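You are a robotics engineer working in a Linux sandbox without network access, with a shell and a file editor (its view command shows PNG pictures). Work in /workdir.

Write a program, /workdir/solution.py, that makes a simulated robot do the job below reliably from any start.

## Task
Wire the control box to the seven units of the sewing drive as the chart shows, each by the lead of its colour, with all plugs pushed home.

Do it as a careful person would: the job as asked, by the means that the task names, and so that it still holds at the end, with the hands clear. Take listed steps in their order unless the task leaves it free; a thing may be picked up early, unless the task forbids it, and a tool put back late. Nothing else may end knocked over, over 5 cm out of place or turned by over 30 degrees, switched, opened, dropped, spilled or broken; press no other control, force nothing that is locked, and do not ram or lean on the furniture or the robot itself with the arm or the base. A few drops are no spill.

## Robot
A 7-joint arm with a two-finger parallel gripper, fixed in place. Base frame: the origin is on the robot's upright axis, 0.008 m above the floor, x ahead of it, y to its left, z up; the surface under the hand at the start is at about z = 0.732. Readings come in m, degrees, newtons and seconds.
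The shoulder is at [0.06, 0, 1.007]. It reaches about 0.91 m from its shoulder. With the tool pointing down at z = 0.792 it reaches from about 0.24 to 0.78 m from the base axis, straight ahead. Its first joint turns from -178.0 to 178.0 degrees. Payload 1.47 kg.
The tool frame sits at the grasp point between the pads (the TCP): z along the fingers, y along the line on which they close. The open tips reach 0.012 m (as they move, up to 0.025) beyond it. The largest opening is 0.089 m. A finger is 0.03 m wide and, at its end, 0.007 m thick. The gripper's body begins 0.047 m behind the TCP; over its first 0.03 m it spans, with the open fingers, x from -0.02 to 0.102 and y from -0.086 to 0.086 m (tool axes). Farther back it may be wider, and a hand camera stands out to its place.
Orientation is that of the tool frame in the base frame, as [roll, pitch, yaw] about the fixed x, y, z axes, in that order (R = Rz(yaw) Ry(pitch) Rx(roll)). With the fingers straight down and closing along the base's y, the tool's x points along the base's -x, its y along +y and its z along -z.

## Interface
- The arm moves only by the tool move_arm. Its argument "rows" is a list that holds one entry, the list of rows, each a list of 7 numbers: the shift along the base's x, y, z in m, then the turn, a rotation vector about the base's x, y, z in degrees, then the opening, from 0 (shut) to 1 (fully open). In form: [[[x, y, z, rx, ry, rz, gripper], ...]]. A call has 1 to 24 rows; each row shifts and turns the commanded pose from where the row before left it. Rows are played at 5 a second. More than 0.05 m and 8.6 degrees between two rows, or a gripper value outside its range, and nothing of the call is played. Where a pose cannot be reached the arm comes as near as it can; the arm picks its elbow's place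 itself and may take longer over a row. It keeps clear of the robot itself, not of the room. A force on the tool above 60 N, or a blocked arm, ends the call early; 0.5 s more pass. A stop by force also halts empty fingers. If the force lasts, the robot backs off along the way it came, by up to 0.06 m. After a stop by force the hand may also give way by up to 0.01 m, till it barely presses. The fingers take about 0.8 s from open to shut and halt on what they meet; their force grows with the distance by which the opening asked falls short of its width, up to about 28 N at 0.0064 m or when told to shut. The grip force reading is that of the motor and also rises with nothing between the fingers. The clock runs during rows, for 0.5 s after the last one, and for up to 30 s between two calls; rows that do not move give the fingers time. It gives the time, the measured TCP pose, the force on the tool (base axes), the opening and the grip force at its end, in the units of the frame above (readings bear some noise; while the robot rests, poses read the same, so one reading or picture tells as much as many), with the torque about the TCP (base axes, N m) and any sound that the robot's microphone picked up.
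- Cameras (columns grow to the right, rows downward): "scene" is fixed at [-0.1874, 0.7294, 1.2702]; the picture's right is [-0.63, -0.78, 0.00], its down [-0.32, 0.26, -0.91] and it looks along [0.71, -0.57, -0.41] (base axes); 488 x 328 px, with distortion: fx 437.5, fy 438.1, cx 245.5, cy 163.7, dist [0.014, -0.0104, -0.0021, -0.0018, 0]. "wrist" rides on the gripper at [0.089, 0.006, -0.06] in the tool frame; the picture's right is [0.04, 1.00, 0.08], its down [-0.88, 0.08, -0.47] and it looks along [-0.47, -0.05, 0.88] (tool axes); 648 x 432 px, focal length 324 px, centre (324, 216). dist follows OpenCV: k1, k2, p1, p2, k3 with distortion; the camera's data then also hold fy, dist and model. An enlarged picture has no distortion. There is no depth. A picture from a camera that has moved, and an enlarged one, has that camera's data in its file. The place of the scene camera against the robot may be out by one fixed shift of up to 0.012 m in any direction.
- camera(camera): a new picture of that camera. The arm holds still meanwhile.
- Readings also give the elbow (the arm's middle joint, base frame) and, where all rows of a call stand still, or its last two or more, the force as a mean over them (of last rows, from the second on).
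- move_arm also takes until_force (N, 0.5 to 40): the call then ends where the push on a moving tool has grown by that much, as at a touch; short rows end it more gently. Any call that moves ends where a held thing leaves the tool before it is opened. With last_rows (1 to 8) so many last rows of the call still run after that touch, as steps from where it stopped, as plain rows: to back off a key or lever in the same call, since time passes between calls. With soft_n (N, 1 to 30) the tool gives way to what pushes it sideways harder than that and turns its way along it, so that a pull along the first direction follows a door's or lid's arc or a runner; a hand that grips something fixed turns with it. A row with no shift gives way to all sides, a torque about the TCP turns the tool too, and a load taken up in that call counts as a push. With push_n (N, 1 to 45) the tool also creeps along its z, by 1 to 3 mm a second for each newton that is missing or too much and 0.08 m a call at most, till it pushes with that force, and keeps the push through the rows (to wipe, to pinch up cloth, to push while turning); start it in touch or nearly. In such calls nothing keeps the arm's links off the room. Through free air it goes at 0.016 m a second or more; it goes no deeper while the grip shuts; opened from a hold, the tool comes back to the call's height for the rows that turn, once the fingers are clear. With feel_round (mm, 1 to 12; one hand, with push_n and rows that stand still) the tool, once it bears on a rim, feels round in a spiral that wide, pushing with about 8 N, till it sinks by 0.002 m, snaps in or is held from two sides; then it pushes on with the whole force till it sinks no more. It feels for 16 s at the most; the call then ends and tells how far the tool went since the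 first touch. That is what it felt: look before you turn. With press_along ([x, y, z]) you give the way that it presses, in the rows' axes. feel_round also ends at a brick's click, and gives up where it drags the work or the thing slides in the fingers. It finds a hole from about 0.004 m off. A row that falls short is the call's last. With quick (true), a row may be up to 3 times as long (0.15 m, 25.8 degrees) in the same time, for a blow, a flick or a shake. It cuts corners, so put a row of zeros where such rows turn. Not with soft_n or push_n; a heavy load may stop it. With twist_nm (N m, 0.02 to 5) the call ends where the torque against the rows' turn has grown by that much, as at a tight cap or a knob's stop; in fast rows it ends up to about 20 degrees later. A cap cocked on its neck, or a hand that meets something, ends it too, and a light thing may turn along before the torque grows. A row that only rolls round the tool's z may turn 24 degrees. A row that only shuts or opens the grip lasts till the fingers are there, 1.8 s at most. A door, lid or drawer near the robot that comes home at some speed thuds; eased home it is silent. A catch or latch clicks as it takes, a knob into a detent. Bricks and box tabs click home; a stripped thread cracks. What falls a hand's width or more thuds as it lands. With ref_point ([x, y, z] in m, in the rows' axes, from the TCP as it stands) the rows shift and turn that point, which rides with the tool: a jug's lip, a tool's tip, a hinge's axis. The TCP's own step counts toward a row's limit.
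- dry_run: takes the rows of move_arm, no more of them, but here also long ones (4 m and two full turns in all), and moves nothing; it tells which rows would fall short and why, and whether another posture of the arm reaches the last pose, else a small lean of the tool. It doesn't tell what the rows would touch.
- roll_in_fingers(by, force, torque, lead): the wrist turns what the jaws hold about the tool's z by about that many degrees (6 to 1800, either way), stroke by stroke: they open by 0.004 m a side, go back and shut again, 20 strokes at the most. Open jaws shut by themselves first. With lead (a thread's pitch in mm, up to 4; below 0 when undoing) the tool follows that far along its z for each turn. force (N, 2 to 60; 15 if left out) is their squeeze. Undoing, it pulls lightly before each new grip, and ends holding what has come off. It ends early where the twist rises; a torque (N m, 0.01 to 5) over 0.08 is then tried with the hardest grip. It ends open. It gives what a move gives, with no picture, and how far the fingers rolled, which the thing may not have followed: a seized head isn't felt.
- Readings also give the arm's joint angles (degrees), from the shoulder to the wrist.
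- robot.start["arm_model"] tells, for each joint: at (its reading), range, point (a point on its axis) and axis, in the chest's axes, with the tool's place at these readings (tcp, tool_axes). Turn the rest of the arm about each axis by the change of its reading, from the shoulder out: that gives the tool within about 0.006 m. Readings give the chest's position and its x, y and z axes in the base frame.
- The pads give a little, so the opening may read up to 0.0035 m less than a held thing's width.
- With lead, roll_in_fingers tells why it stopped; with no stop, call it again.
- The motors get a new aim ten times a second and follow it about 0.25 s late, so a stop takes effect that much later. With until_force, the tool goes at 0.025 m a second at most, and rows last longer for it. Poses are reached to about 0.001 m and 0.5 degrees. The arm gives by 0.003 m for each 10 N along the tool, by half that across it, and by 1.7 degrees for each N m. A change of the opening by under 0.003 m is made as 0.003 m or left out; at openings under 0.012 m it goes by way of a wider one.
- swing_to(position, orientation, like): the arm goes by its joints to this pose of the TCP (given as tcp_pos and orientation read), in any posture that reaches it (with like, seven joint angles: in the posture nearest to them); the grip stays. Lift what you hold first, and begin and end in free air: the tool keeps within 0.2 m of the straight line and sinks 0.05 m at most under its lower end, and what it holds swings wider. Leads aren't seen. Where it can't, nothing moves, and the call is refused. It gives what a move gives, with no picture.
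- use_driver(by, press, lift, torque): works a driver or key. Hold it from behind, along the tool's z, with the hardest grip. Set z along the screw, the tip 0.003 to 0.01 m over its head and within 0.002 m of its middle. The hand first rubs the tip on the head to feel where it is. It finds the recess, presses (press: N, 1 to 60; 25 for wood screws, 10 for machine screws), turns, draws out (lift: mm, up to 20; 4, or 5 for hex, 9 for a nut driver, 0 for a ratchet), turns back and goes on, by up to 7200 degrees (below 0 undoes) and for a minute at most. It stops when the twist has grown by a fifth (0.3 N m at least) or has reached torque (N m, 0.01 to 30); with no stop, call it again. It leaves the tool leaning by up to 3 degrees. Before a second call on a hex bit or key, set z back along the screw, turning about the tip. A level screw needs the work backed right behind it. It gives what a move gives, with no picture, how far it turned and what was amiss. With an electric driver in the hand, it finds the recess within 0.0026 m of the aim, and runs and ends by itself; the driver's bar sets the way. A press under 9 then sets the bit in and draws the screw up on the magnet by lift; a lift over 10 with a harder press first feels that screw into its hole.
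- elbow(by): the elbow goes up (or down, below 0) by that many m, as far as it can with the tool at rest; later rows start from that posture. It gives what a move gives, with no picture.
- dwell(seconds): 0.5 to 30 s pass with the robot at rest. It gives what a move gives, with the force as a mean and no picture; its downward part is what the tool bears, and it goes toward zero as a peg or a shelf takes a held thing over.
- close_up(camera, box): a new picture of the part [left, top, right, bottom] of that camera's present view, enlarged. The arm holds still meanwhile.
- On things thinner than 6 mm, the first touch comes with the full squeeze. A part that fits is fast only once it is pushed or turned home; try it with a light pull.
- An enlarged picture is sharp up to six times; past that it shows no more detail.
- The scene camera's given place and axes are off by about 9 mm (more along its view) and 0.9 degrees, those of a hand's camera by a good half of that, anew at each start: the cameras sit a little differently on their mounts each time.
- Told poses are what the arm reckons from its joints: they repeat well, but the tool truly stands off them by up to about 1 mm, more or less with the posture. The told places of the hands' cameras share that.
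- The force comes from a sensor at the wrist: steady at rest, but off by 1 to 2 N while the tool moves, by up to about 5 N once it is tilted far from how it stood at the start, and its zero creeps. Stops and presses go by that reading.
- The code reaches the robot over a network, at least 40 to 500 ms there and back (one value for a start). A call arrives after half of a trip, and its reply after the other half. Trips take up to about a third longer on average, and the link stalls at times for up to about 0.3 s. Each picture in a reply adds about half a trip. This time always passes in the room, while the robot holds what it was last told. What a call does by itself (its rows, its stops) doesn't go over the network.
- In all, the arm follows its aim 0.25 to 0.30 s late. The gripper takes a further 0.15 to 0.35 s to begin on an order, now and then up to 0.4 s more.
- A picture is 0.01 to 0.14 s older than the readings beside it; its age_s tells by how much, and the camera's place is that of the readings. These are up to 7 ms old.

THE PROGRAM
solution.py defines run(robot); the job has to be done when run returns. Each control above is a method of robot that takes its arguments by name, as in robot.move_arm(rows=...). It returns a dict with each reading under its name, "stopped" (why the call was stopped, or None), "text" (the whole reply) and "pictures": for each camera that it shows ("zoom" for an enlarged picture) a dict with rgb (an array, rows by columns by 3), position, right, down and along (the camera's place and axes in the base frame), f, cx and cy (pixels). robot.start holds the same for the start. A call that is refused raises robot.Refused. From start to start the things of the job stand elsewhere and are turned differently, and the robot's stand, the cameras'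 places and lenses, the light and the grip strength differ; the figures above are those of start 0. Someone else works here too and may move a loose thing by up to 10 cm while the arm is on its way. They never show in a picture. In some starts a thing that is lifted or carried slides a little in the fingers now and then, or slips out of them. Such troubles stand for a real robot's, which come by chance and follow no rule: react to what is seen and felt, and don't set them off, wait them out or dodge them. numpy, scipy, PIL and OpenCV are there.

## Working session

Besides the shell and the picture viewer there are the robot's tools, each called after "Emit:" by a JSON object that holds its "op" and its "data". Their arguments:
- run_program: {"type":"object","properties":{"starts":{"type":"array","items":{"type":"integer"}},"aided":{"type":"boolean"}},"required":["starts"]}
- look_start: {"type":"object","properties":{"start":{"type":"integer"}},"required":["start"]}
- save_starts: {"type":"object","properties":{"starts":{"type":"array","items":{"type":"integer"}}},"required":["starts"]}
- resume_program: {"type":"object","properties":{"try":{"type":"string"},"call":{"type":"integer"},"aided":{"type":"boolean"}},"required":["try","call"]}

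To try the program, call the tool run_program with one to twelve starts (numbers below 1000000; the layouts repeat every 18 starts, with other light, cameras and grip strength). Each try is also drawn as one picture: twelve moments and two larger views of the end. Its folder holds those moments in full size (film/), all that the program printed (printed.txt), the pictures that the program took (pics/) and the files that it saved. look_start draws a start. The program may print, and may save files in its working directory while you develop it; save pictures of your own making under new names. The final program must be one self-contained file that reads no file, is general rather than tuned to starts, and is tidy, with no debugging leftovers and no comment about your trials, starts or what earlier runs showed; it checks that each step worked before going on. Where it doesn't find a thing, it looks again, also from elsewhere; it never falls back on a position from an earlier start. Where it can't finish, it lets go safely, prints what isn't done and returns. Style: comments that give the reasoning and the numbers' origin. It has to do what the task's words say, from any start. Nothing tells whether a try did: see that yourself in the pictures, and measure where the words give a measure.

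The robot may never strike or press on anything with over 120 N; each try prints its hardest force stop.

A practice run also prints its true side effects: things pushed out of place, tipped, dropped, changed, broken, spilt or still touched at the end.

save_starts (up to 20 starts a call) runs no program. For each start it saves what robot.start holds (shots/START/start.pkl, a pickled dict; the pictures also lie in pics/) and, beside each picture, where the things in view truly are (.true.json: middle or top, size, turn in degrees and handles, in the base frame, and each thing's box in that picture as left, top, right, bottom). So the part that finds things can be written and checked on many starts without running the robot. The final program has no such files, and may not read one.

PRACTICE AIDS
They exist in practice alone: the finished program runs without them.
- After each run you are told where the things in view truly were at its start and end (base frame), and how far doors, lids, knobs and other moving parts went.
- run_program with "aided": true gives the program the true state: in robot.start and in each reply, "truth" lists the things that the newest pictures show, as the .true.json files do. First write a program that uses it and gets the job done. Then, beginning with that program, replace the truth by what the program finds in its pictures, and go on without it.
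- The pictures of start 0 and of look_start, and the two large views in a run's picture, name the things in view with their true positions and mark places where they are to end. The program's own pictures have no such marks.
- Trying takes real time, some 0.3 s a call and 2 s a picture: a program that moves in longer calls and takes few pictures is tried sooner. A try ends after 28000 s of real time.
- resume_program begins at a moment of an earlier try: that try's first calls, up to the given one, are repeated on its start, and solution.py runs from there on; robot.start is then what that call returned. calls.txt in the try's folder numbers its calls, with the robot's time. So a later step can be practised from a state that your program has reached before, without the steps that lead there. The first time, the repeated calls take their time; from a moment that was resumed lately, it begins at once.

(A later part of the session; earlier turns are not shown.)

```bash
cd /workdir && ls -la data | head -5; for k in 12 13 11 6; do echo "#### $k"; grep '^profile\|^RESULT\|^first\|^plug in' runs/019_start$k/log.txt | awk '/^plug in/{printf "%s %s ",$3,$4} /^profile/{print}' | cut -c1-330; done
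```

```text
total 8
drwxr-xr-x 2 agent agent 4096 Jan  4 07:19 .
drwxr-xr-x 9 agent agent 4096 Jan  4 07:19 ..
lrwxrwxrwx 1 agent agent   24 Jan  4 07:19 0 -> /workdir/runs/015_start0
lrwxrwxrwx 1 agent agent   24 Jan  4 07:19 1 -> /workdir/runs/015_start1
#### 12
the unit profile jack 10 10.4:3(-1,-1) 9.3:4(-1,-0) 7.5:3(-0,-1) 6.8:4(-1,0) 5.7:6(-2,1) 5.0:9(-3,2) 4.4:11(-3,2) 2.1:8(-3,2) 1.0:9(-2,1)S 0.3:11(-3,2)S 0.3:14(-5,3)S
port 2 profile jack 0 7.9:4(-0,1) 5.9:3(-0,-1) 5.1:3(-1,-1) 4.9:5(-1,0) 3.7:8(-2,1) 3.4:10(-2,2) 2.7:13(-3,3) -0.6:9(-2,2)S -1.5:11(-3,2)S -1.5:14(-3,3)S
the unit profile barrel 0 6.9:4(-0,1) 6.9:9(0,4) 4.8:8(0,3) 1.9:5(-0,2)S 0.9:5(0,2)S 0.3:7(0,3)S
port 6 profile barrel 0 7.2:-1(0,-2) 6.8:5(-0,-0) 6.1:6(-0,0) 5.5:8(0,1) 5.0:9(-1,2) 3.2:9(-0,1) 1.6:9(0,2)S 0.9:12(-0,3)S 0.9:16(-0,4)S
port 7 profile flat 0 12.0:3(0,-1) 11.3:4(-0,-0) 9.6:3(-0,-1) 9.0:5(-0,-0) 8.5:8(-0,1) 7.9:10(-1,2) 6.7:13(-0,4) 3.9:9(0,1)S 2.8:10(-1,2)S 2.7:14(-1,3)S
the unit profile flat 0 10.5:1(1,-1) 8.6:5(2,-1) 7.1:3(1,-2) 6.9:5(2,-1) 5.9:8(3,0) 5.5:11(4,2) 4.9:12(3,2) 4.0:15(5,3) 0.3:8(3,-0)S 0.3:12(3,1)S 0.1:16(5,4)S
the unit profile barrel 0 4.2:-0(-0,0) 4.0:5(0,2) 3.9:7(0,3) 3.1:9(0,4) 2.1:12(1,5) 1.9:13(1,6) -1.9:9(0,4)S -1.9:11(1,4)S -1.9:17(1,6)S
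port 4 profile barrel 0 7.6:5(-1,0) 7.1:7(-1,0) 6.6:9(-1,1) 5.6:11(-2,2) 5.2:13(-2,4) 4.1:16(-2,4) 3.7:19(-3,6) 0.0:12(-2,3)S 0.0:18(-3,5)S -0.1:20(-3,6)S
the unit profile flat 35 9.7:3(-1,-1) 9.7:4(-2,-0) 8.1:7(-3,0) 6.3:6(-3,-0) 6.0:8(-4,1) 5.7:11(-5,1) 5.1:12(-5,2) 4.5:16(-8,2) 4.2:18(-8,3) 3.7:19(-9,3) -0.3:16(-7,2)S -0.4:18(-9,3)S -0.4:20(-9,4)S
port 1 profile flat 0 9.1:3(-0,-1) 8.5:4(-1,-1) 8.4:6(-1,0) 8.0:8(-1,0) 5.6:7(-2,0) 5.0:10(-3,2) 4.8:13(-3,3) 4.2:15(-3,3) 3.7:18(-4,5) -0.6:12(-2,2)S -0.7:14(-3,3)S -0.7:18(-4,4)S
port 3 profile jack 0 10.1:4(0,-1) 9.4:6(-0,-0) 7.2:4(-0,-1) 6.5:6(0,0) 6.0:8(0,1) 5.4:11(-2,2) 4.9:13(-2,3) 1.7:9(-2,1)S 0.6:9(-1,2)S 0.4:14(-2,3)S
the unit profile jack 0 11.5:2(-1,-1) 10.0:3(-1,-1) 9.2:4(-1,-1) 6.3:3(-2,-2) 6.2:4(-2,-1) 5.2:8(-4,0) 4.7:9(-4,1) 4.2:11(-5,2) 0.8:7(-4,0)S -0.1:9(-5,0)S -0.2:15(-8,3)S
the unit profile barrel 0 7.7:4(-0,-0) 7.5:8(1,0) 7.3:9(0,1) 6.9:14(2,3) 6.4:17(2,2) 6.0:20(2,3) 6.0:24(2,4) 5.4:27(3,7) 5.2:31(3,6)
port 5 profile barrel 0 4.3:-2(-0,-2) 4.3:2(-0,0) 4.0:7(-1,2) 3.6:9(-1,3) 2.9:12(-1,4) 2.2:15(-1,5) -1.7:10(-1,3)S -2.0:11(-1,4)S -2.0:17(-1,6)S
the unit profile barrel 0 9.1:4(-0,1) 8.7:5(0,0) 8.1:8(0,1) 7.4:10(1,0) 7.1:15(2,3) 6.8:18(2,3) 6.6:21(3,4) 6.5:25(3,5) 6.2:28(4,6) 2.6:26(4,5)S 2.6:28(4,6)S 2.6:38(6,7)S
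#### 13
the unit profile jack 0 10.0:3(-1,1) 9.2:4(-1,1) 8.5:6(-2,2) 5.7:4(-1,2) 5.1:7(-2,3) 4.4:9(-3,3) 3.7:12(-4,4) 3.5:13(-4,5) -0.2:10(-4,4)S -0.9:12(-4,4)S -0.9:15(-4,5)S
port 2 profile jack 0 10.3:3(-1,1) 9.6:4(-1,1) 8.9:6(-2,3) 6.1:4(-1,1) 5.5:7(-2,2) 4.8:9(-2,3) 3.9:10(-2,4) 3.6:13(-3,5) -0.1:8(-2,3)S -0.5:10(-2,4)S -0.5:14(-3,5)S
port 4 profile barrel 0 6.6:5(-0,0) 6.5:9(-1,2) 6.1:10(-1,2) 6.1:16(-1,6) 6.1:19(-2,7) 3.3:16(-2,6) -0.5:11(-1,4)S -1.1:12(-1,4)S -1.1:18(-2,6)S
the unit profile barrel 0 7.1:3(-0,-0) 6.9:6(0,1) 6.9:11(1,4) 6.7:16(2,6) 6.6:20(2,8) 6.5:22(3,9) -1.0:6(1,2)S -1.3:9(0,2)S -1.3:12(2,3)S
port 6 profile barrel 10 6.4:4(-0,0) 5.9:5(-0,0) 4.5:7(-1,1) 4.1:8(-0,1) 3.5:11(-0,2) 3.3:12(-0,2) -0.8:10(-1,3)S -1.0:13(-1,4)S -1.0:16(-1,6)S
the unit profile flat 25 10.9:2(0,2) 10.0:4(0,3) 9.3:6(-1,4) 6.9:6(-1,3) 6.5:7(-1,3) 6.0:10(-3,5) 5.5:13(-5,6) 5.4:15(-5,6) 4.7:19(-7,7) 4.3:21(-7,7) 0.2:15(-5,6)S 0.1:18(-7,6)S -0.0:21(-7,6)S
port 1 profile flat 0 9.3:2(0,0) 8.2:4(-0,0) 7.6:5(0,1) 5.2:5(0,1) 5.0:7(-0,2) 4.2:10(-2,3) 3.9:12(-2,4) 3.1:14(-3,5) -0.7:9(-1,2)S -0.8:12(-1,3)S -0.8:16(-3,5)S
the unit profile barrel 0 7.1:3(-1,-0) 5.8:5(-1,0) 5.1:6(-1,2) 4.0:9(-1,3) 1.3:5(-1,1)S -0.0:6(-1,2)S -0.1:10(-0,4)S
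the unit profile flat 0 9.1:2(-0,1) 8.3:3(0,2) 6.3:3(0,1) 5.6:5(1,2) 4.7:7(1,3) 4.3:10(2,4) 3.9:11(3,4) 1.1:9(2,3) -0.3:10(2,4)S -0.4:13(4,5)S -0.5:17(4,6)S
port 7 profile flat 0 9.9:4(-0,1) 8.9:5(-1,1) 6.6:3(-0,1) 6.0:6(-1,2) 5.6:8(-0,3) 4.8:12(-0,6) 4.6:14(-1,6) 3.8:18(-1,8) -0.2:12(-0,5)S -0.3:13(-1,5)S -0.3:18(-1,8)S
the unit profile jack 0 9.1:3(-2,1) 8.8:4(-2,1) 6.2:3(-2,1) 5.4:5(-2,2) 4.6:7(-3,2) 4.0:9(-4,3) 3.1:11(-4,4) 0.5:8(-4,2)S -0.8:8(-4,2)S -1.0:14(-7,5)S
port 3 profile jack 0 9.2:5(-1,2) 8.0:6(-3,2) 5.9:4(-2,1) 4.9:7(-3,3) 4.6:8(-3,3) 3.5:11(-4,4) 2.9:13(-4,5) -0.9:7(-3,3)S -0.9:13(-4,5)S -0.9:17(-5,6)S
the unit profile barrel 0 7.1:3(0,0) 6.8:12(1,3) 6.4:11(2,2) 5.3:14(3,4) 5.3:16(3,3) 4.9:21(5,5) 4.8:27(6,6) 4.6:30(6,7)
port 5 profile barrel 0 2.2:0(-0,0) 2.2:4(-1,2) 1.9:7(-1,4) 1.7:9(-2,4) 0.5:12(-1,5) -2.6:8(-1,3)S -3.2:11(-2,6)S -3.3:14(-1,6)S
the unit profile barrel 0 10.7:4(-1,-0) 9.9:6(0,0) 9.6:10(1,2) 8.2:9(1,2) 7.6:13(3,4) 7.0:19(4,6) 6.9:22(4,5) 6.9:26(5,7) 5.2:27(5,6) 4.5:31(6,7)S
#### 11
the unit port 4 profile barrel 0 4.6:-4(1,-3) 4.5:-1(0,-2) 4.5:3(-0,-1) 4.4:8(-0,1) 2.8:8(-0,2) 2.4:8(-1,1) 0.6:10(-2,3)S 0.6:13(-2,3)S 0.6:17(-2,6)S
the unit profile barrel 0 7.0:-1(-0,-2) 6.9:3(0,-1) 6.8:6(1,0) 6.8:9(1,2) 6.4:12(1,3) 5.6:14(2,4) 3.6:15(2,4) 2.9:16(2,4) 1.6:16(2,5)S 1.4:20(3,7)S 1.3:22(3,8)S
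the unit profile barrel 0 8.3:4(0,-0) 7.6:6(0,0) 6.7:7(0,0) 6.2:9(0,1) 5.6:12(0,3) 5.1:14(1,4) 1.9:9(0,2)S 0.6:11(1,3)S 0.6:16(1,5)S
port 6 profile barrel 0 5.5:0(-0,0) 5.5:4(-1,2) 5.4:7(-1,3) 4.9:9(-1,4) 2.9:9(-1,4) 2.2:9(-1,4) 0.8:10(-1,4)S 0.8:14(-1,6)S 0.7:17(-1,7)S
the unit profile jack 0 9.4:-3(2,-3) 9.3:1(2,-2) 9.3:5(1,-1) 8.3:7(-0,0) 7.9:9(-1,1) 7.5:11(-1,1) 6.8:14(-2,3) 6.3:15(-3,3) 5.8:18(-3,5) 3.1:16(-3,4) 1.9:17(-3,4)S 1.8:19(-3,5)S 1.6:21(-4,5)S
port 2 profile jack 0 9.0:-2(1,-2) 9.0:2(-0,-1) 8.3:5(-1,0) 7.9:6(-0,1) 6.9:9(-1,2) 6.2:11(-2,3) 5.9:12(-2,3) 4.2:12(-2,3) 2.8:12(-2,3)S 1.6:13(-2,3)S 1.6:18(-3,5)S
the unit profile flat 20 8.1:-3(3,-2) 8.2:0(1,0) 8.1:4(-0,1) 8.2:7(-2,2) 7.7:9(-3,2) 7.6:10(-3,3) 6.3:11(-4,3) 6.3:13(-4,4) 6.2:17(-6,5) 2.7:14(-6,4)S 2.0:16(-7,4)S 1.9:19(-9,5)S
the unit profile flat 0 10.2:3(1,-1) 9.0:4(2,0) 8.4:5(2,0) 6.9:5(2,-0) 6.5:7(3,1) 6.0:9(3,2) 5.1:11(3,2) 3.5:11(4,2) 3.0:13(4,3) 0.8:11(3,2)S 0.1:14(4,4)S 0.1:20(7,6)S
port 7 profile flat 0 12.9:3(-0,1) 12.3:4(0,1) 10.7:4(-0,1) 9.6:5(-0,2) 9.0:8(0,3) 8.2:10(-1,4) 6.7:9(-0,3) 6.4:13(-0,5) 4.1:9(0,4)S 3.7:12(0,5)S 3.5:15(0,6)S
the unit profile barrel 0 7.3:2(0,0) 7.2:4(1,0) 6.7:8(2,1) 6.3:11(2,2) 5.9:15(3,3) 5.4:18(3,3) 5.4:20(4,4) 5.4:24(4,5) 5.2:27(5,6) 3.7:28(5,6) 3.1:31(6,7)
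port 5 profile barrel 0 1.9:-3(0,-2) 1.9:0(0,0) 1.8:3(-0,2) 1.8:7(-0,3) 1.5:9(-1,4) -0.2:9(-1,4)S -1.5:10(-0,4)S -1.5:13(-1,6)S
the unit profile barrel 0 10.1:-1(-0,-2) 9.9:3(1,-1) 9.9:6(1,0) 9.9:9(2,2) 9.3:11(2,2) 8.9:13(3,3) 6.6:9(2,0) 6.0:12(3,2)S 5.0:19(4,4)S 4.6:27(7,9)S
port 3 profile jack 0 6.6:-3(2,-3) 6.6:-0(1,-3) 6.6:4(0,0) 6.4:7(-0,1) 6.1:9(-1,2) 5.5:10(-0,3) 4.7:14(-1,4) 3.4:14(-1,4) 2.0:15(-1,3)S 1.6:17(-1,4)S 1.2:20(-2,6)S
the unit profile jack 0 8.2:-1(1,-2) 8.1:3(-1,-1) 7.6:5(-2,-0) 6.4:7(-2,0) 5.9:9(-3,0) 5.4:11(-4,2) 5.1:12(-5,2) 2.6:12(-5,1) 1.1:11(-5,1)S 1.0:14(-6,2)S 1.0:17(-7,3)S
port 1 profile flat 0 10.1:2(0,-1) 8.9:4(-0,-2) 7.4:3(0,-2) 7.1:4(0,-2) 6.0:7(-1,-1) 5.1:9(-2,-0) 4.3:10(-1,0) 4.2:11(-1,1) 2.4:11(-1,1) 1.1:11(-2,1)S 0.2:14(-2,2)S 0.1:18(-3,4)S
#### 6
the unit profile jack 0 8.6:-4(1,-2) 8.5:-1(0,-2) 8.5:5(-0,0) 8.1:8(-1,1) 8.0:10(-1,1) 7.5:12(-1,3) 6.5:13(-2,3) 6.1:16(-2,4) 4.4:17(-3,4) 3.3:16(-2,4) 1.8:17(-3,4)S 1.8:22(-4,6)S 1.7:23(-3,6)S
port 2 profile jack 0 8.6:-1(-0,-3) 8.6:3(-0,-2) 8.1:5(-1,-1) 7.2:6(-0,-0) 6.3:9(-0,0) 5.8:12(-1,1) 5.0:14(-1,3) 4.0:14(-1,3) 2.7:14(-1,3) 0.8:15(-1,3)S 0.8:18(-1,4)S 0.8:22(-1,6)S
the unit profile flat 10 12.4:-0(1,-1) 12.3:4(-1,0) 11.1:3(-0,0) 10.7:7(-2,1) 9.9:9(-2,2) 9.2:9(-2,2) 9.1:14(-4,4) 7.1:13(-3,3) 6.0:14(-4,4) 5.8:18(-5,5) 5.8:19(-5,5) 3.5:18(-6,5)S 3.4:24(-8,6)S 3.4:28(-10,8)S
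the unit profile barrel 0 6.0:-1(-0,-2) 5.9:3(0,-1) 5.9:5(1,0) 5.8:9(2,2) 5.7:13(3,3) 5.2:16(4,5) 4.5:17(4,5) 2.6:16(5,4) 1.0:16(5,4)S 0.5:20(6,5)S 0.5:24(7,6)S
port 1 profile flat 0 9.0:-1(1,-2) 8.9:5(0,1) 7.1:4(0,-1) 6.9:6(-0,-0) 6.0:9(-1,1) 5.3:10(-1,2) 5.2:14(-1,3) 3.1:12(-0,2) 0.2:9(0,1)S -0.1:13(-1,3)S -0.1:15(-1,4)S
the unit profile barrel 0 6.1:0(1,0) 6.1:4(1,2) 6.1:7(2,3) 5.6:11(3,4) 5.4:12(3,5) 4.5:15(3,6) 1.4:12(2,5)S 0.9:14(3,5)S 0.9:16(3,6)S
port 6 profile barrel 0 9.0:3(0,-1) 8.9:7(0,1) 8.9:10(0,3) 8.8:17(1,6) 8.7:20(1,8) 8.6:22(2,8) 8.5:26(2,10) 8.2:29(2,11) 8.2:33(2,13)
port 6 profile barrel 0 7.3:2(1,-2) 7.3:6(1,-0) 7.0:9(1,1) 5.8:13(2,2) 5.4:14(2,3) 5.1:17(2,4) 4.6:20(2,5) 4.0:21(2,6) 0.5:17(2,4)S 0.4:20(3,5)S 0.4:24(3,6)S
the unit profile barrel 0 5.8:4(1,0) 5.3:7(2,0) 5.2:9(3,2) 5.3:14(4,4) 4.8:22(8,6) 4.8:25(8,6) 4.8:33(12,9)
port 4 profile barrel 0 3.0:-2(2,-0) 3.0:2(2,1) 3.0:6(2,3) 2.8:10(1,4) 2.7:14(1,6) 2.7:18(1,9) 2.5:21(1,10) 1.4:22(1,10) 1.4:27(1,11) 1.2:31(1,13)
port 4 profile barrel 0 6.9:4(0,2) 6.9:8(-0,4) 6.8:14(0,6) 6.8:18(-0,7) 6.8:19(1,8) 6.7:23(0,10) 6.7:27(0,11) 6.6:31(0,13)
port 5 profile barrel 0 4.2:-2(1,-0) 4.2:2(2,1) 4.2:6(2,3) 4.0:12(2,5) 3.5:14(2,6) 2.9:15(2,7) 2.1:16(2,7) 0.1:16(3,7) -1.4:16(3,6)S -1.5:20(3,8)S -1.5:25(3,10)S
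the unit profile barrel 0 5.9:5(1,1) 5.0:11(3,2) 5.1:13(4,3) 5.0:18(6,4) 5.0:23(7,6) 4.9:27(9,7) 4.6:33(11,9)
port 4 profile barrel 0 3.5:-0(-0,1) 3.5:3(-0,2) 3.5:5(0,2) 3.3:9(-0,4) 2.3:9(-0,4) 0.1:10(-0,4)S -0.4:11(-0,5)S -0.4:16(-0,7)S
the unit profile barrel 0 6.2:3(1,0) 5.8:8(2,1) 5.5:15(4,3) 5.6:20(6,5) 5.5:25(8,6) 5.1:30(10,7)
the unit profile flat 10 8.6:-2(1,-2) 8.5:2(1,-1) 8.4:5(2,-0) 6.6:5(3,0) 6.1:7(3,1) 5.2:11(6,3) 5.1:13(6,3) 2.9:12(6,3) 2.3:17(8,4) 0.9:14(7,3)S -0.5:17(8,4)S -0.5:20(10,6)S
port 7 profile flat 0 9.2:1(0,-3) 8.2:3(0,-2) 7.0:4(0,-2) 5.9:5(0,-1) 5.4:6(1,-0) 4.7:9(1,1) 3.0:9(1,0) 1.0:8(0,-0)S 1.0:10(1,1)S -0.5:13(1,2)S
the unit profile jack 0 12.5:1(0,-1) 11.4:3(1,-1) 10.3:4(1,-0) 9.3:7(-1,0) 8.1:7(-0,-1) 7.1:7(-1,-0) 6.6:10(-1,1) 5.7:13(-2,2) 5.4:14(-2,3) 4.5:18(-3,4) 2.9:17(-3,3) 1.8:17(-2,3) 0.3:18(-3,4)S 0.4:20(-3,4)S 0.3:25(-4,6)S
port 3 profile jack 0 7.7:-3(1,-2) 7.5:2(2,-1) 7.5:5(1,-0) 6.9:7(1,-0) 6.4:10(2,1) 5.9:12(1,2) 5.2:15(0,3) 4.8:18(1,4) 2.6:17(1,4) 2.3:19(1,5) 0.1:18(1,4)S 0.1:23(0,6)S 0.1:25(1,6)S
the unit profile barrel 0 5.8:1(0,0) 5.5:5(1,1) 4.9:10(4,2) 4.9:16(5,2) 4.7:19(7,3) 3.9:24(9,4) 1.7:24(10,3) -1.8:0(1,-2)S -1.9:11(5,7)S -1.9:12(5,5)S
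```

```bash
cd /workdir && grep -v '^    \|^stock' runs/019_start0/log.txt | cut -c1-300 | sed -n '12,200p'
```

```text
adjust [23, 23, 9, 3, 7, 7, 7, 24, 10, 4] [3.4426, 1.4766, 8.5181, 6.9201, -3.6671, 3.4689] 0.52
===== 65.6 the unit for port 1 blue
close blue [([0.4336, 0.0495, 0.006], 90, 0.89)]
plan 0 None 0
by body 0 [0.4332, 0.0995, 0.006] 20.0 0.0268
take 0 -12 False height 0.0 width 0.0152 wanted 0.014
close blue [([0.4325, 0.0977, 0.006], 109, 0.89)]
plan 0 (0, 0, 0) 0
take 0 0 False height 0.0005 width 0.0144 wanted 0.014
plug in the unit for port 1 blue [0.0192, 0.0, 0.0194] [0.0, 0.0, 0.0] 0.0409
first touch [0.0003, 0.014, -0.0003] 
profile flat 0 12.8:1(-1,-0) 12.3:2(-2,1) 11.2:4(-3,2) 9.3:4(-4,1) 8.5:6(-4,2) 8.2:6(-4,2) 7.4:9(-6,3) 6.7:11(-7,4) 5.1:9(-5,3) 3.6:10(-6,4) 2.0:10(-6,4)S 1.9:13(-7,4)S 1.8:15(-9,5)S
RESULT the unit for port 1 blue True [-0.0005, 0.002, 0.0003]
===== 151.3 port 1 blue
close blue [([-0.0585, 0.0246, 0.006], -76, 0.86)]
plan 0 None 0
by body 0 [-0.04, 0.1533, 0.006] -40.0 0.0162
take 0 -24 False height -0.0003 width 0.016 wanted 0.014
close blue [([-0.0396, 0.1524, 0.006], -123, 0.8)]
plan 0 (0, 0, 0) 0
take 0 0 False height 0.0006 width 0.0144 wanted 0.014
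plug in port 1 blue [0.0189, 0.0, 0.0195] [0.0, 0.0, 0.0] 0.1772
first touch [0.0, 0.0134, 0.0007] 
profile flat 0 13.0:2(-1,3) 11.7:3(-1,3) 10.7:3(-1,4) 9.1:5(-1,4) 9.0:6(-2,5) 8.0:9(-2,6) 7.4:10(-3,6) 5.7:10(-2,6) 4.5:10(-3,5) 3.6:10(-2,5)S 3.1:13(-4,6)S 2.8:15(-3,7)S
RESULT port 1 blue True [-0.0001, 0.0029, 0.0001]
===== 258.6 the unit for port 2 green
close green [([0.1972, 0.0426, 0.006], 67, 0.9)]
plan 0 (0, -16, 50) 0
by body 8 [0.2416, 0.1757, 0.006] 40.0 0.0175
take 0 -16 False height 0.0001 width 0.0115 wanted 0.0115
close green [([0.2413, 0.1749, 0.006], 107, 0.9)]
plan 0 (0, 0, 0) 0
take 0 0 False height 0.0008 width 0.0112 wanted 0.0115
plug in the unit for port 2 green [0.0193, -0.0, 0.0199] [0.0, 0.0, 0.0] 0.1468
first touch [-0.0002, 0.0127, -0.0002] 
profile jack 0 11.5:1(1,0) 10.3:3(-0,1) 8.6:3(-0,1) 7.6:3(-1,1) 6.7:5(-1,1) 6.3:6(-1,2) 5.1:8(-2,3) 4.6:9(-2,4) 3.1:10(-2,4) 1.6:10(-2,4)S 0.2:11(-2,5)S 0.2:13(-3,6)S
RESULT the unit for port 2 green True [-0.0, 0.0004, -0.0]
===== 346.0 port 2 green
close green [([-0.2567, 0.0932, 0.006], -95, 0.91)]
plan 0 (0, 0, 0) 0
take 0 0 False height 0.0006 width 0.0112 wanted 0.0115
plug in port 2 green [0.0189, 0.0, 0.0198] [0.0, 0.0, 0.0] 0.1873
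first touch [-0.0003, 0.0082, -0.0001] 
profile jack 0 8.1:-2(-1,-0) 8.0:3(-1,1) 7.2:5(-1,2) 6.7:6(-2,3) 5.7:8(-2,4) 5.2:10(-2,4) 3.8:10(-3,4) 2.7:10(-2,4) 1.4:10(-3,4)S 0.6:13(-3,6)S 0.6:16(-3,8)S
RESULT port 2 green True [-0.0002, 0.0009, 0.0001]
===== 414.6 port 7 purple
close purple []
close purple []
===== 435.6 the unit for port 7 purple
close purple []
close purple []
===== 455.0 the unit for port 6 orange
close orange [([-0.1494, 0.1281, 0.006], -103, 0.94)]
plan 0 (0, 0, 137) 1
by body 153 [-0.1385, 0.1769, 0.006] -20.0 0.0268
take 0 0 True height 0.0051 width 0.0112 wanted 0.0115
close orange [([-0.1384, 0.177, 0.006], -124, 0.97)]
plan 0 (0, 0, 48) 0
by body 29 [-0.1135, 0.1965, 0.006] 0.0 0.0217
take 0 0 True height 0.0056 width 0.0112 wanted 0.0115
close orange [([-0.1142, 0.1963, 0.006], -127, 0.94)]
plan 0 (0, 0, 0) 0
take 0 0 False height 0.0007 width 0.0112 wanted 0.0115
plug in the unit for port 6 orange [0.0192, 0.0, 0.0199] [0.0, 0.0, 0.0] 0.1939
first touch [0.0001, 0.0081, -0.0006] 
profile barrel 0 8.0:3(0,-0) 7.6:8(1,3) 7.7:11(1,5) 7.7:14(1,6) 7.7:17(1,7) 7.0:19(2,8) 6.9:19(2,6) 6.1:22(2,8) 5.6:24(2,8) 1.7:17(1,4) 1.5:21(2,5) 1.4:25(2,7) 1.2:27(2,8) -0.5:27(2,7) -1.8:26(2,6) -2.4:27(2,7) -3.0:28(2,8) -3.3:32(3,9)
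RESULT the unit for port 6 orange False [0.0002, -0.0028, -0.0046]
===== 573.7 port 6 orange
close orange [([0.254, 0.1181, 0.006], 84, 0.92)]
plan 0 (0, 0, 138) 4
by body 144 [0.2607, 0.1878, 0.006] 20.0 0.0253
take 0 0 True height 0.0052 width 0.0112 wanted 0.0115
close orange [([0.2613, 0.1869, 0.006], 104, 0.92)]
plan 0 (0, 0, 0) 0
take 0 0 False height 0.0007 width 0.0112 wanted 0.0115
plug in port 6 orange [0.0192, -0.0, 0.0199] [0.0, 0.0, 0.0] 0.2063
first touch [-0.0003, 0.0046, -0.0016] 
profile barrel 0 4.6:0(1,1) 4.5:3(0,2) 4.5:6(0,3) 4.3:9(0,4) 4.0:12(0,6) 3.5:13(1,6) 2.4:14(-0,7) 0.6:14(0,7)S 0.2:17(0,8)S 0.1:20(-0,11)S
RESULT port 6 orange True [0.0001, 0.0005, -0.0013]
===== 665.6 the unit for port 6 orange
close orange [([-0.1882, 0.1222, 0.006], -16, 0.96)]
plan 0 (0, 0, 99) 0
by cord 9 [-0.172, 0.1923, 0.0022] [0.1598, -0.0071, 0.0] [-0.0841, 0.1851, 0.006] -60.0 0.022
take 0 0 False height 0.0006 width 0.0032 wanted 0.0075
close orange [([-0.0763, 0.168, 0.006], -49, 0.93)]
plan 0 (0, 0, 0) 0
take 0 0 False height 0.0006 width 0.0112 wanted 0.0115
plug in the unit for port 6 orange [0.0191, 0.0, 0.0197] [0.0, 0.0, 0.0] 0.1938
first touch [0.0001, 0.0117, -0.0012] 
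profile barrel 0 11.3:3(0,-1) 10.8:6(1,0) 9.3:7(1,-0) 8.8:8(2,-0) 8.2:11(1,1) 7.7:13(2,2) 7.2:15(2,4) 6.8:17(2,4) 6.5:19(2,6) 5.5:20(2,6) 4.6:22(2,6) 3.7:23(3,6) 3.7:26(2,7) 1.8:25(3,6) 0.9:25(3,6) -0.8:27(3,6) -1.7:27(3,6) -2.5:27(3,6) -3.2:29(2,7) -3.2:32(3,7)
RESULT the unit for port 6 orange False [0.0001, -0.0028, -0.005]
===== 774.2 the unit for port 4 red
close red [([-0.2288, 0.201, 0.006], -127, 0.93)]
plan 0 (0, 0, 0) 0
take 0 0 False height 0.0006 width 0.0112 wanted 0.0115
plug in the unit for port 4 red [0.0189, 0.0, 0.0198] [0.0, 0.0, 0.0] 0.1708
first touch [0.0004, 0.008, -0.0007] 
profile barrel 0 7.8:3(-0,-0) 7.7:6(-0,1) 7.6:9(1,2) 7.8:13(1,6) 7.8:16(2,7) 7.0:20(3,7) 7.0:20(3,7) 6.2:22(3,6) 1.2:14(2,3) 0.8:17(2,4) -0.5:17(2,4) -2.0:17(1,4)S -2.1:20(2,6)S -2.2:23(2,7)S
RESULT the unit for port 4 red True [0.0001, -0.0017, -0.0018]
===== 844.5 port 4 red
close red [([0.1548, 0.1441, 0.006], 81, 0.73)]
plan 0 (0, 0, 70) 39
by cord 4 [0.1083, 0.1504, 0.0022] [-0.0506, 0.0323, 0.0] [0.0993, 0.1609, 0.006] -26.4902 0.027
take 0 0 False height 0.0006 width 0.0032 wanted 0.0075
close red [([0.0965, 0.16, 0.006], 57, 0.91)]
plan 0 (0, 0, 0) 0
take 0 0 False height 0.0008 width 0.0112 wanted 0.0115
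plug in port 4 red [0.0191, -0.0, 0.02] [0.0, 0.0, 0.0] 0.2014
first touch [-0.0004, 0.0074, -0.0002] 
profile barrel 0 7.1:5(-1,2) 7.1:7(-1,3) 7.0:10(-1,5) 4.6:8(-1,4) 4.2:10(-1,4) 2.4:9(-1,4) 0.5:9(-1,4)S 0.1:11(-2,5)S -0.0:15(-2,7)S
RESULT port 4 red True [-0.0002, 0.0002, 0.0003]
===== 925.5 the unit for port 6 orange
close orange [([-0.2074, 0.0944, 0.006], 5, 0.96)]
plan 0 (0, 0, 45) 0
by body 1 [-0.3487, 0.101, 0.006] -60.0 0.018
take 0 0 False height 0.0004 width 0.0115 wanted 0.0115
close orange [([-0.2887, 0.0741, 0.006], -20, 0.72)]
plan 0 (0, 0, 115) 35
by body 68 [-0.364, 0.1009, 0.006] -40.0 0.024
take 0 0 True height 0.0159 width 0.0 wanted 0.0115
===== 981.6 port 7 purple
close purple []
close purple []
===== 1001.4 the unit for port 7 purple
close purple []
close purple []
===== 1023.5 the unit for port 6 orange
close orange [([-0.2866, 0.0728, 0.006], -11, 0.88)]
plan 0 (0, 0, 138) 39
by cord 12 [-0.27, 0.1582, 0.0022] [0.1033, 0.0945, 0.0] [-0.2286, 0.1917, 0.006] -36.9359 0.023
take 0 0 False height 0.0006 width 0.0029 wanted 0.0075
close orange [([-0.2307, 0.1937, 0.006], -48, 0.94)]
plan 0 (0, 0, 0) 0
take 0 0 False height 0.0006 width 0.0112 wanted 0.0115
plug in the unit for port 6 orange [0.019, 0.0, 0.0198] [0.0, 0.0, 0.0] 0.1937
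first touch [-0.0002, 0.0084, -0.0008] 
profile barrel 0 8.3:3(0,-1) 8.1:7(0,2) 8.0:11(0,4) 7.9:14(1,6) 7.9:17(1,7) 7.2:19(1,8) 6.7:20(1,8) 6.2:22(2,8) 5.7:24(2,7) 5.2:25(1,7) 4.5:26(2,7) -0.7:19(2,4) -0.7:21(2,3) -1.2:24(2,5) -1.4:27(2,6) -2.2:27(2,7) -3.2:29(2,7) -3.2:32(2,8)
RESULT the unit for port 6 orange False [0.0, -0.0028, -0.0052]
===== 1130.9 port 5 white
close white [([0.1828, 0.1934, 0.006], 74, 0.69)]
plan 0 (0, 0, 0) 0
take 0 0 False height 0.0006 width 0.0115 wanted 0.0115
plug in port 5 white [0.02, 0.0, 0.0196] [0.0, 0.0, 0.0] 0.2059
first touch [-0.0001, 0.0047, -0.0003] 
profile barrel 0 4.7:4(-0,2) 4.6:7(-0,3) 4.5:10(-0,5) 4.5:13(-0,6) 4.4:16(-0,8) 4.0:19(-1,8) -0.8:9(-0,2) -1.9:12(-1,4) -3.4:12(-1,4)S -3.7:14(-1,6)S -3.7:17(-0,7)S
RESULT port 5 white True [-0.0002, -0.0034, -0.0013]
===== 1200.6 the unit for port 5 white
close white [([-0.3381, 0.25, 0.006], -79, 0.95)]
plan 0 (0, 0, 0) 0
take 0 0 False height 0.0006 width 0.0115 wanted 0.0115
plug in the unit for port 5 white [0.0192, -0.0, 0.0199] [0.0, 0.0, 0.0] 0.1405
first touch [-0.0001, 0.0082, -0.0004] 
profile barrel 0 8.0:4(-0,0) 6.8:9(1,1) 6.0:11(2,1) 6.1:11(2,2) 6.1:14(3,4) 5.9:17(4,4) 5.9:20(4,4) 5.5:24(5,6) 5.1:27(6,7) 4.5:29(6,8) 3.8:31(7,8)
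RESULT the unit for port 5 white False [0.0004, 0.0043, -0.0002]
===== 1278.3 the unit for port 5 white
close white [([-0.3511, 0.1197, 0.006], -32, 0.78)]
plan 0 (0, 0, 0) 0
take 0 0 False height 0.0006 width 0.0112 wanted 0.0115
plug in the unit for port 5 white [0.0194, 0.0, 0.0198] [0.0, 0.0, 0.0] 0.1407
first touch [-0.0005, 0.0104, -0.0] 
profile barrel 0 10.3:3(0,2) 10.2:7(1,3) 8.1:5(1,3) 7.3:7(2,4) 6.4:12(2,4) 6.3:12(3,4) 6.3:15(3,5) 6.2:18(4,6) 5.5:21(5,7) 5.0:24(5,8) 4.7:27(6,8)S 4.4:28(6,8)S 3.4:32(8,10)S
RESULT the unit for port 5 white True [0.0003, 0.0042, 0.0002]
===== 1344.3 port 7 purple
close purple []
close purple []
===== 1363.1 the unit for port 7 purple
close purple []
close purple []
===== 1384.2 the unit for port 3 yellow
close yellow [([0.2754, 0.2437, 0.006], 106, 0.94)]
plan 0 (0, 0, 0) 0
take 0 0 False height 0.0007 width 0.0112 wanted 0.0115
plug in the unit for port 3 yellow [0.0195, 0.0, 0.0199] [0.0, 0.0, 0.0] 0.1045
first touch [-0.0002, 0.0104, -0.0] 
profile jack 0 10.5:2(-1,1) 8.9:3(-2,1) 7.2:3(-2,1) 6.2:4(-3,2) 5.5:6(-3,2) 4.7:6(-3,2) 4.2:9(-4,4) 2.8:9(-4,3) 1.2:9(-4,3)S -0.2:10(-4,4)S -0.3:12(-5,5)S
RESULT the unit for port 3 yellow True [-0.0002, 0.0, 0.0001]
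===== 1447.6 port 3 yellow
close yellow [([-0.1206, 0.2831, 0.006], -94, 0.94)]
plan 0 (0, 0, 15) 13
by cord 4 [-0.0738, 0.2792, 0.0022] [0.0129, -0.0586, 0.0] [-0.0828, 0.2613, 0.006] -49.4959 0.027
take 0 0 False height 0.0006 width 0.0032 wanted 0.0075
close yellow [([-0.109, 0.257, 0.006], -113, 0.96)]
plan 0 (0, 0, 57) 20
by cord 4 [-0.066, 0.2381, 0.0022] [0.0277, -0.0532, 0.0] [-0.0652, 0.2232, 0.006] -33.1282 0.027
take 0 0 False height 0.0006 width 0.0032 wanted 0.0075
close yellow [([-0.0955, 0.2184, 0.006], -109, 0.96)]
plan 0 (0, 0, 42) 23
by cord 4 [-0.0514, 0.2021, 0.0022] [0.0572, -0.0181, 0.0] [-0.0388, 0.1987, 0.006] 4.771 0.027
take 0 0 False height 0.0009 width 0.0032 wanted 0.0075
```

```bash
cd /workdir && grep -v '^    \|^stock' runs/019_start0/log.txt | cut -c1-200 | sed -n '201,300p'; grep '^stock' runs/019_start0/log.txt | sed -n '1p;6p;$p'; ls runs/019_start0 | head -30; ls runs/019_start0/pics | sed -n '36,50p'
```

```text
close yellow [([-0.049, 0.1857, 0.006], -51, 0.98)]
plan 0 (0, 0, 0) 0
take 0 0 False height 0.0009 width 0.0112 wanted 0.0115
plug in port 3 yellow [0.0189, 0.0, 0.02] [0.0, 0.0, 0.0] 0.1955
first touch [-0.0002, 0.0087, -0.0012] 
profile jack 0 8.7:3(-0,-1) 7.4:3(-0,-1) 6.4:5(-0,-0) 5.9:6(-0,0) 5.1:8(-1,1) 4.6:10(-1,2) 4.4:12(-1,3) 3.8:14(-1,5) 2.3:15(-1,5) 0.6:15(-2,5)S 0.3:17(-1,6)S 0.2:20(-2,8)S
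RESULT port 3 yellow True [-0.0002, 0.0006, -0.001]
===== 1574.5 port 7 purple
close purple []
close purple []
===== 1592.9 the unit for port 7 purple
close purple []
close purple []
===== 1611.1 the unit for port 6 orange
close orange [([-0.1869, 0.1204, 0.006], 31, 0.96)]
plan 0 (0, 0, 174) 0
by body 177 [-0.076, 0.1882, 0.006] 40.0 0.0221
take 0 0 True height 0.0052 width 0.0115 wanted 0.0115
close orange [([-0.0936, 0.1717, 0.006], 68, 0.82)]
plan 0 (0, 0, 46) 1
by body 50 [-0.0789, 0.2089, 0.006] 20.0 0.0271
take 0 0 True height 0.0065 width 0.0115 wanted 0.0115
close orange [([-0.0793, 0.208, 0.006], 112, 0.9)]
plan 0 (0, 0, 77) 0
by body 39 [-0.0646, 0.2249, 0.006] 0.0 0.0283
take 0 0 True height 0.005 width 0.0115 wanted 0.0115
close orange [([-0.0594, 0.2093, 0.006], 113, 0.94)]
plan 0 (0, 0, 0) 0
take 0 0 False height 0.0005 width 0.0115 wanted 0.0115
plug in the unit for port 6 orange [0.0187, -0.0, 0.0198] [0.0, 0.0, 0.0] 0.1933
first touch [-0.0001, 0.0076, 0.0] 
profile barrel 0 7.5:4(0,2) 7.5:7(1,4) 7.4:10(1,5) 7.3:13(1,6) 7.3:15(1,8) 7.1:19(2,9) 6.4:20(1,7) 5.6:21(2,7) 5.1:22(1,7) 4.0:23(1,7) 3.4:24(2,7) -1.1:17(0,3) -1.3:20(1,4) -1.3:22(2,5) -1.4:25(2,6) -
RESULT the unit for port 6 orange False [0.0001, -0.0024, -0.0043]
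===== 1755.9 port 7 purple
close purple []
close purple []
===== 1772.2 the unit for port 7 purple
close purple [([-0.4051, 0.1846, 0.006], -109, 0.45)]
plan 0 (0, 0, 0) 0
take 0 0 False height 0.0007 width 0.0115 wanted 0.014
close purple []
close purple []
===== 1803.5 the unit for port 6 orange
close orange [([-0.1852, 0.1224, 0.006], 2, 0.93)]
plan 0 (0, 0, 220) 0
by cord 7 [-0.1913, 0.184, 0.0022] [0.0646, 0.1011, 0.0] [-0.157, 0.2311, 0.006] -38.8222 0.024
take 0 0 False height 0.0008 width 0.0035 wanted 0.0075
close orange [([-0.1656, 0.2347, 0.006], -36, 0.94)]
plan 0 (0, 0, 0) 0
take 0 0 False height 0.0007 width 0.0112 wanted 0.0115
plug in the unit for port 6 orange [0.0187, -0.0, 0.0199] [0.0, 0.0, 0.0] 0.1934
first touch [-0.0002, 0.0071, -0.0002] 
profile barrel 0 7.0:4(0,1) 6.9:7(1,3) 6.8:10(1,4) 6.8:13(1,6) 6.7:16(1,7) 3.7:14(2,6) 3.5:16(1,7) -0.2:11(1,5)S -0.5:15(2,7)S -0.6:18(2,8)S
RESULT the unit for port 6 orange True [0.0001, -0.0003, -0.0002]
===== 1885.3 port 7 purple
close purple []
close purple []
===== 1901.0 the unit for port 7 purple
close purple []
close purple []
===== 1918.4 port 7 purple
close purple []
close purple []
===== 1934.3 the unit for port 7 purple
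close purple []
close purple []
===== 1952.1 port 7 purple
close purple []
close purple []
===== 1967.8 the unit for port 7 purple
close purple [([-0.4054, 0.1848, 0.006], -109, 0.45)]
plan 0 (0, 0, 0) 0
take 0 0 False height 0.0007 width 0.0115 wanted 0.014
close purple []
close purple []
stock {}
stock {'yellow': [(-0.208, 0.282, -55, 0.95), (0.275, 0.244, 106, 0.82)], 'red': [(-0.219, 0.193, -137, 0.96), (0.258, 0.142, 108, 0.95)], 'white': [(0.183, 0.193, 75, 1.06), (-0.325, 0.248, -96, 1.06)], 'orange': [(-0.149, 0.127, -103, 0.95), (0.361, 0.117, 90, 0.91)], 'purple': [(0.098, 0.085, 85, 0.69), (-0.4, 0.182, -105, 0.64)]}
stock {'purple': [(-0.407, 0.184, -107, 0.65), (0.094, 0.085, 83, 0.64)]}
calls.txt
film
film.png
hand000109.pkl
hand000220.pkl
hand000308.pkl
hand000377.pkl
hand000516.pkl
hand000624.pkl
hand000717.pkl
hand000801.pkl
hand000887.pkl
hand001074.pkl
hand001157.pkl
hand001229.pkl
hand001302.pkl
hand001407.pkl
hand001536.pkl
hand001701.pkl
hand001850.pkl
log.txt
pics
printed.txt
solution.py
survey.pkl
068_zoom.png
080_zoom.json
080_zoom.png
1002_zoom.json
1002_zoom.png
1027_wrist.json
1027_wrist.png
1029_wrist.json
1029_wrist.png
1031_wrist.json
1031_wrist.png
1033_zoom.json
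1033_zoom.png
1034_zoom.json
1034_zoom.png
```

```bash
cd /workdir && grep -v '^    \|^stock' runs/019_start4/log.txt | grep '=====\|RESULT\|CARRY' | cut -c1-120 | paste -sd' ' | sed 's/=====/\n/g' | cut -c1-170; grep -n 'force on the tool\|above 60\|limit' runs/019_start4/log.txt | head; cat dev.py mont.py
```

```text
 70.9 the unit for port 2 green RESULT the unit for port 2 green False [-0.0006, 0.0031, -0.0012] 
 153.5 port 2 green RESULT port 2 green True [-0.0004, 0.0013, 0.0004] 
 242.7 the unit for port 2 green RESULT the unit for port 2 green True [-0.0007, 0.0004, -0.0] 
 344.8 the unit for port 4 red RESULT the unit for port 4 red False [0.0, 0.004, -0.0022] 
 423.5 port 4 red 
 558.0 the unit for port 6 orange RESULT the unit for port 6 orange False [-0.0002, 0.0045, -0.0011] 
 630.8 port 6 orange RESULT port 6 orange False [0.0004, 0.0081, 0.0029] 
 733.0 the unit for port 1 blue RESULT the unit for port 1 blue True [-0.001, 0.0023, 0.0004] 
 802.9 port 1 blue RESULT port 1 blue True [-0.0002, 0.0014, -0.001] 
 950.9 port 6 orange RESULT port 6 orange False [-0.0001, 0.0095, 0.0045] 
 1022.4 the unit for port 6 orange RESULT the unit for port 6 orange False [-0.0002, 0.0031, -0.0024] 
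 1103.8 the unit for port 7 purple RESULT the unit for port 7 purple True [-0.0002, 0.0022, 0.0012] 
 1179.8 port 7 purple RESULT port 7 purple True [-0.0003, 0.0022, 0.0011] 
 1269.8 port 4 red RESULT port 4 red False [-0.0003, -0.0007, -0.0037] 
 1376.5 the unit for port 4 red RESULT the unit for port 4 red False [0.0002, 0.0046, -0.0019] 
 1457.1 port 5 white 
 1491.6 port 4 red 
 1576.5 port 6 orange RESULT port 6 orange False [-0.0, 0.0048, -0.0025] 
 1656.3 the unit for port 4 red RESULT the unit for port 4 red False [0.0002, 0.0044, -0.001] 
 1757.8 the unit for port 6 orange RESULT the unit for port 6 orange False [0.0001, 0.0045, -0.0015] 
 1905.4 the unit for port 3 yellow RESULT the unit for port 3 yellow True [-0.0007, 0.0003, 0.0002] 
 1984.6 port 3 yellow RESULT port 3 yellow False [-0.0004, 0.005, -0.0014] 
 2074.0 port 3 yellow RESULT port 3 yellow False [-0.0003, 0.0021, -0.0011] 
 2181.7 port 3 yellow RESULT port 3 yellow True [-0.0003, 0.0002, 0.0001] 
 2289.2 the unit for port 5 white RESULT the unit for port 5 white False [0.0003, 0.0071, 0.0003] 
 2368.7 the unit for port 5 white 
 2435.2 port 5 white RESULT port 5 white False [-0.0003, 0.0074, -0.003] 
 2515.7 port 5 white RESULT port 5 white False [-0.0003, 0.0069, -0.003] 
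 2628.9 the unit for port 5 white RESULT the unit for port 5 white False [0.0, 0.0091, -0.0014] 
 2706.2 the unit for port 5 white RESULT the unit for port 5 white False [0.0, 0.0066, -0.0002] 
 2785.7 port 5 white RESULT port 5 white False [-0.0001, 0.0046, -0.0028] 
 2894.8 the unit for port 6 orange RESULT the unit for port 6 orange True [-0.0003, -0.0004, -0.0013] 
 2959.3 port 6 orange 
 3016.5 port 6 orange 
 3064.7 port 5 white 
 3133.7 the unit for port 5 white RESULT the unit for port 5 white True [-0.0001, 0.0036, -0.0009] 
 3200.7 port 5 white RESULT port 5 white False [-0.0003, 0.0077, -0.0033] 
 3303.0 the unit for port 4 red RESULT the unit for port 4 red False [-0.0001, 0.0056, -0.0004] 
 3423.4 port 4 red RESULT port 4 red False [-0.0001, 0.0094, 0.0038] 
 3532.7 port 6 orange RESULT port 6 orange False [-0.0001, 0.0042, -0.0028]
32:    mv 69.3 [0.345, 0.3566, 0.7656] [-180.0, 0.1, 38.3] F [0.4, -0.2, 1.2] w 0.0181 [47, 18, 4, 132, -2, 30, 15] {'until_force': 3} stopped in row 1: the force on the tool changed by 
44:    mv 84.1 [0.266, 0.5993, 0.7683] [168.1, 0.0, 129.0] F [0.7, 0.1, 1.3] w 0.0181 [59, 41, 16, 96, -29, 36, -37] {'until_force': 3} stopped in row 2: the force on the tool changed by 
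46:    mv 87.3 [0.2661, 0.5995, 0.7678] [168.1, 0.0, 129.0] F [0.4, 0.2, 0.4] w 0.0141 [59, 41, 16, 96, -29, 36, -37] {'until_force': 3} stopped in row 2: the force on the tool changed by 
56:    mv 103.8 [0.3437, 0.5383, 0.8062] [179.9, -0.1, 37.8] F [0.8, 0.5, 0.1] w 0.0116 [57, 37, 6, 92, -5, 51, 27] {'until_force': 4} stopped in row 1: the force on the tool changed by 
81:    mv 138.7 [0.2731, 0.4829, 0.771] [179.9, 0.0, 38.3] F [0.8, -0.2, 1.2] w 0.0116 [59, 28, 8, 115, -6, 38, 32] {'until_force': 3} stopped in row 3: the force on the tool changed by 
96:    mv 167.4 [0.5786, 0.2053, 0.7688] [-164.2, -0.1, -50.9] F [0.3, 0.2, 0.4] w 0.0177 [22, 27, 0, 122, 16, 16, 57] {'until_force': 3} stopped in row 2: the force on the tool changed by 
98:    mv 170.7 [0.5787, 0.2054, 0.768] [-164.2, -0.1, -50.9] F [0.5, 0.1, 0.3] w 0.0137 [22, 27, 0, 122, 16, 16, 57] {'until_force': 3} stopped in row 2: the force on the tool changed by 
108:    mv 194.9 [0.4126, 0.4468, 0.8064] [180.0, -0.2, 38.2] F [0.4, 0.1, 0.1] w 0.0116 [39, 31, 15, 104, -11, 46, 20] {'until_force': 4} stopped in row 1: the force on the tool changed by 
152:    mv 259.6 [0.2152, 0.4471, 0.7658] [180.0, -0.1, 42.0] F [0.0, -0.2, 0.9] w 0.0144 [65, 20, 6, 128, -4, 32, 32] {'until_force': 3} stopped in row 2: the force on the tool changed by 
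167:    mv 286.0 [0.2655, 0.3855, 0.7657] [-180.0, 0.1, 85.2] F [0.0, -0.1, 1.1] w 0.0188 [49, 16, 13, 136, -7, 29, -18] {'until_force': 3} stopped in row 2: the force on the tool changed by 
import glob,pickle,sys,time
for _f in sorted(glob.glob('/workdir/src/*.py')): exec(compile(open(_f).read(),_f,'exec'))
from PIL import Image
np.set_printoptions(precision=4,suppress=True,linewidth=170)
def log(*a): print(*[np.round(x,4).tolist() if isinstance(x,np.ndarray) else round(float(x),4) if isinstance(x,float) else x for x in a])
def dump(*a): pass
def undump(path):
    def conv(o):
        if isinstance(o,list): return [conv(a) for a in o]
        if isinstance(o,dict):
            d={k:conv(a) for k,a in o.items() if k!='__c'}
            if '__c' in o:
                x=object.__new__(globals()[o['__c']]);x.__dict__.update(d);return x
            return d
        return o
    return conv(pickle.load(open(path,'rb')))
def grid(ims,cols,out='v/m.png',scale=1):
    ims=[np.clip(i,0,255).astype(np.uint8) for i in ims];ims=[np.dstack([i]*3) if i.ndim==2 else i for i in ims]
    if scale!=1: ims=[cv2.resize(i,None,fx=scale,fy=scale,interpolation=cv2.INTER_AREA if scale<1 else cv2.INTER_CUBIC) for i in ims]
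    h=max(i.shape[0] for i in ims)+2;w=max(i.shape[1] for i in ims)+2
    W=np.zeros((h*((len(ims)+cols-1)//cols),w*cols,3),np.uint8)
    for k,i in enumerate(ims): W[k//cols*h:k//cols*h+i.shape[0],k%cols*w:k%cols*w+i.shape[1]]=i
    Image.fromarray(W).save('/workdir/'+out)
import sys
from PIL import Image
def mont(files,out,cols=2,scale=1):
    ims=[Image.open(f).convert('RGB') for f in files]
    ims=[i.resize((int(i.width*scale),int(i.height*scale)),Image.LANCZOS) if scale!=1 else i for i in ims]
    w=max(i.width for i in ims);h=max(i.height for i in ims)
    rows=(len(ims)+cols-1)//cols
    W=Image.new('RGB',(w*cols,h*rows))
    for k,i in enumerate(ims): W.paste(i,((k%cols)*w,(k//cols)*h))
    W.save(out)
if __name__=='__main__':
    mont(sys.argv[4:],sys.argv[1],int(sys.argv[2]),float(sys.argv[3]))
```

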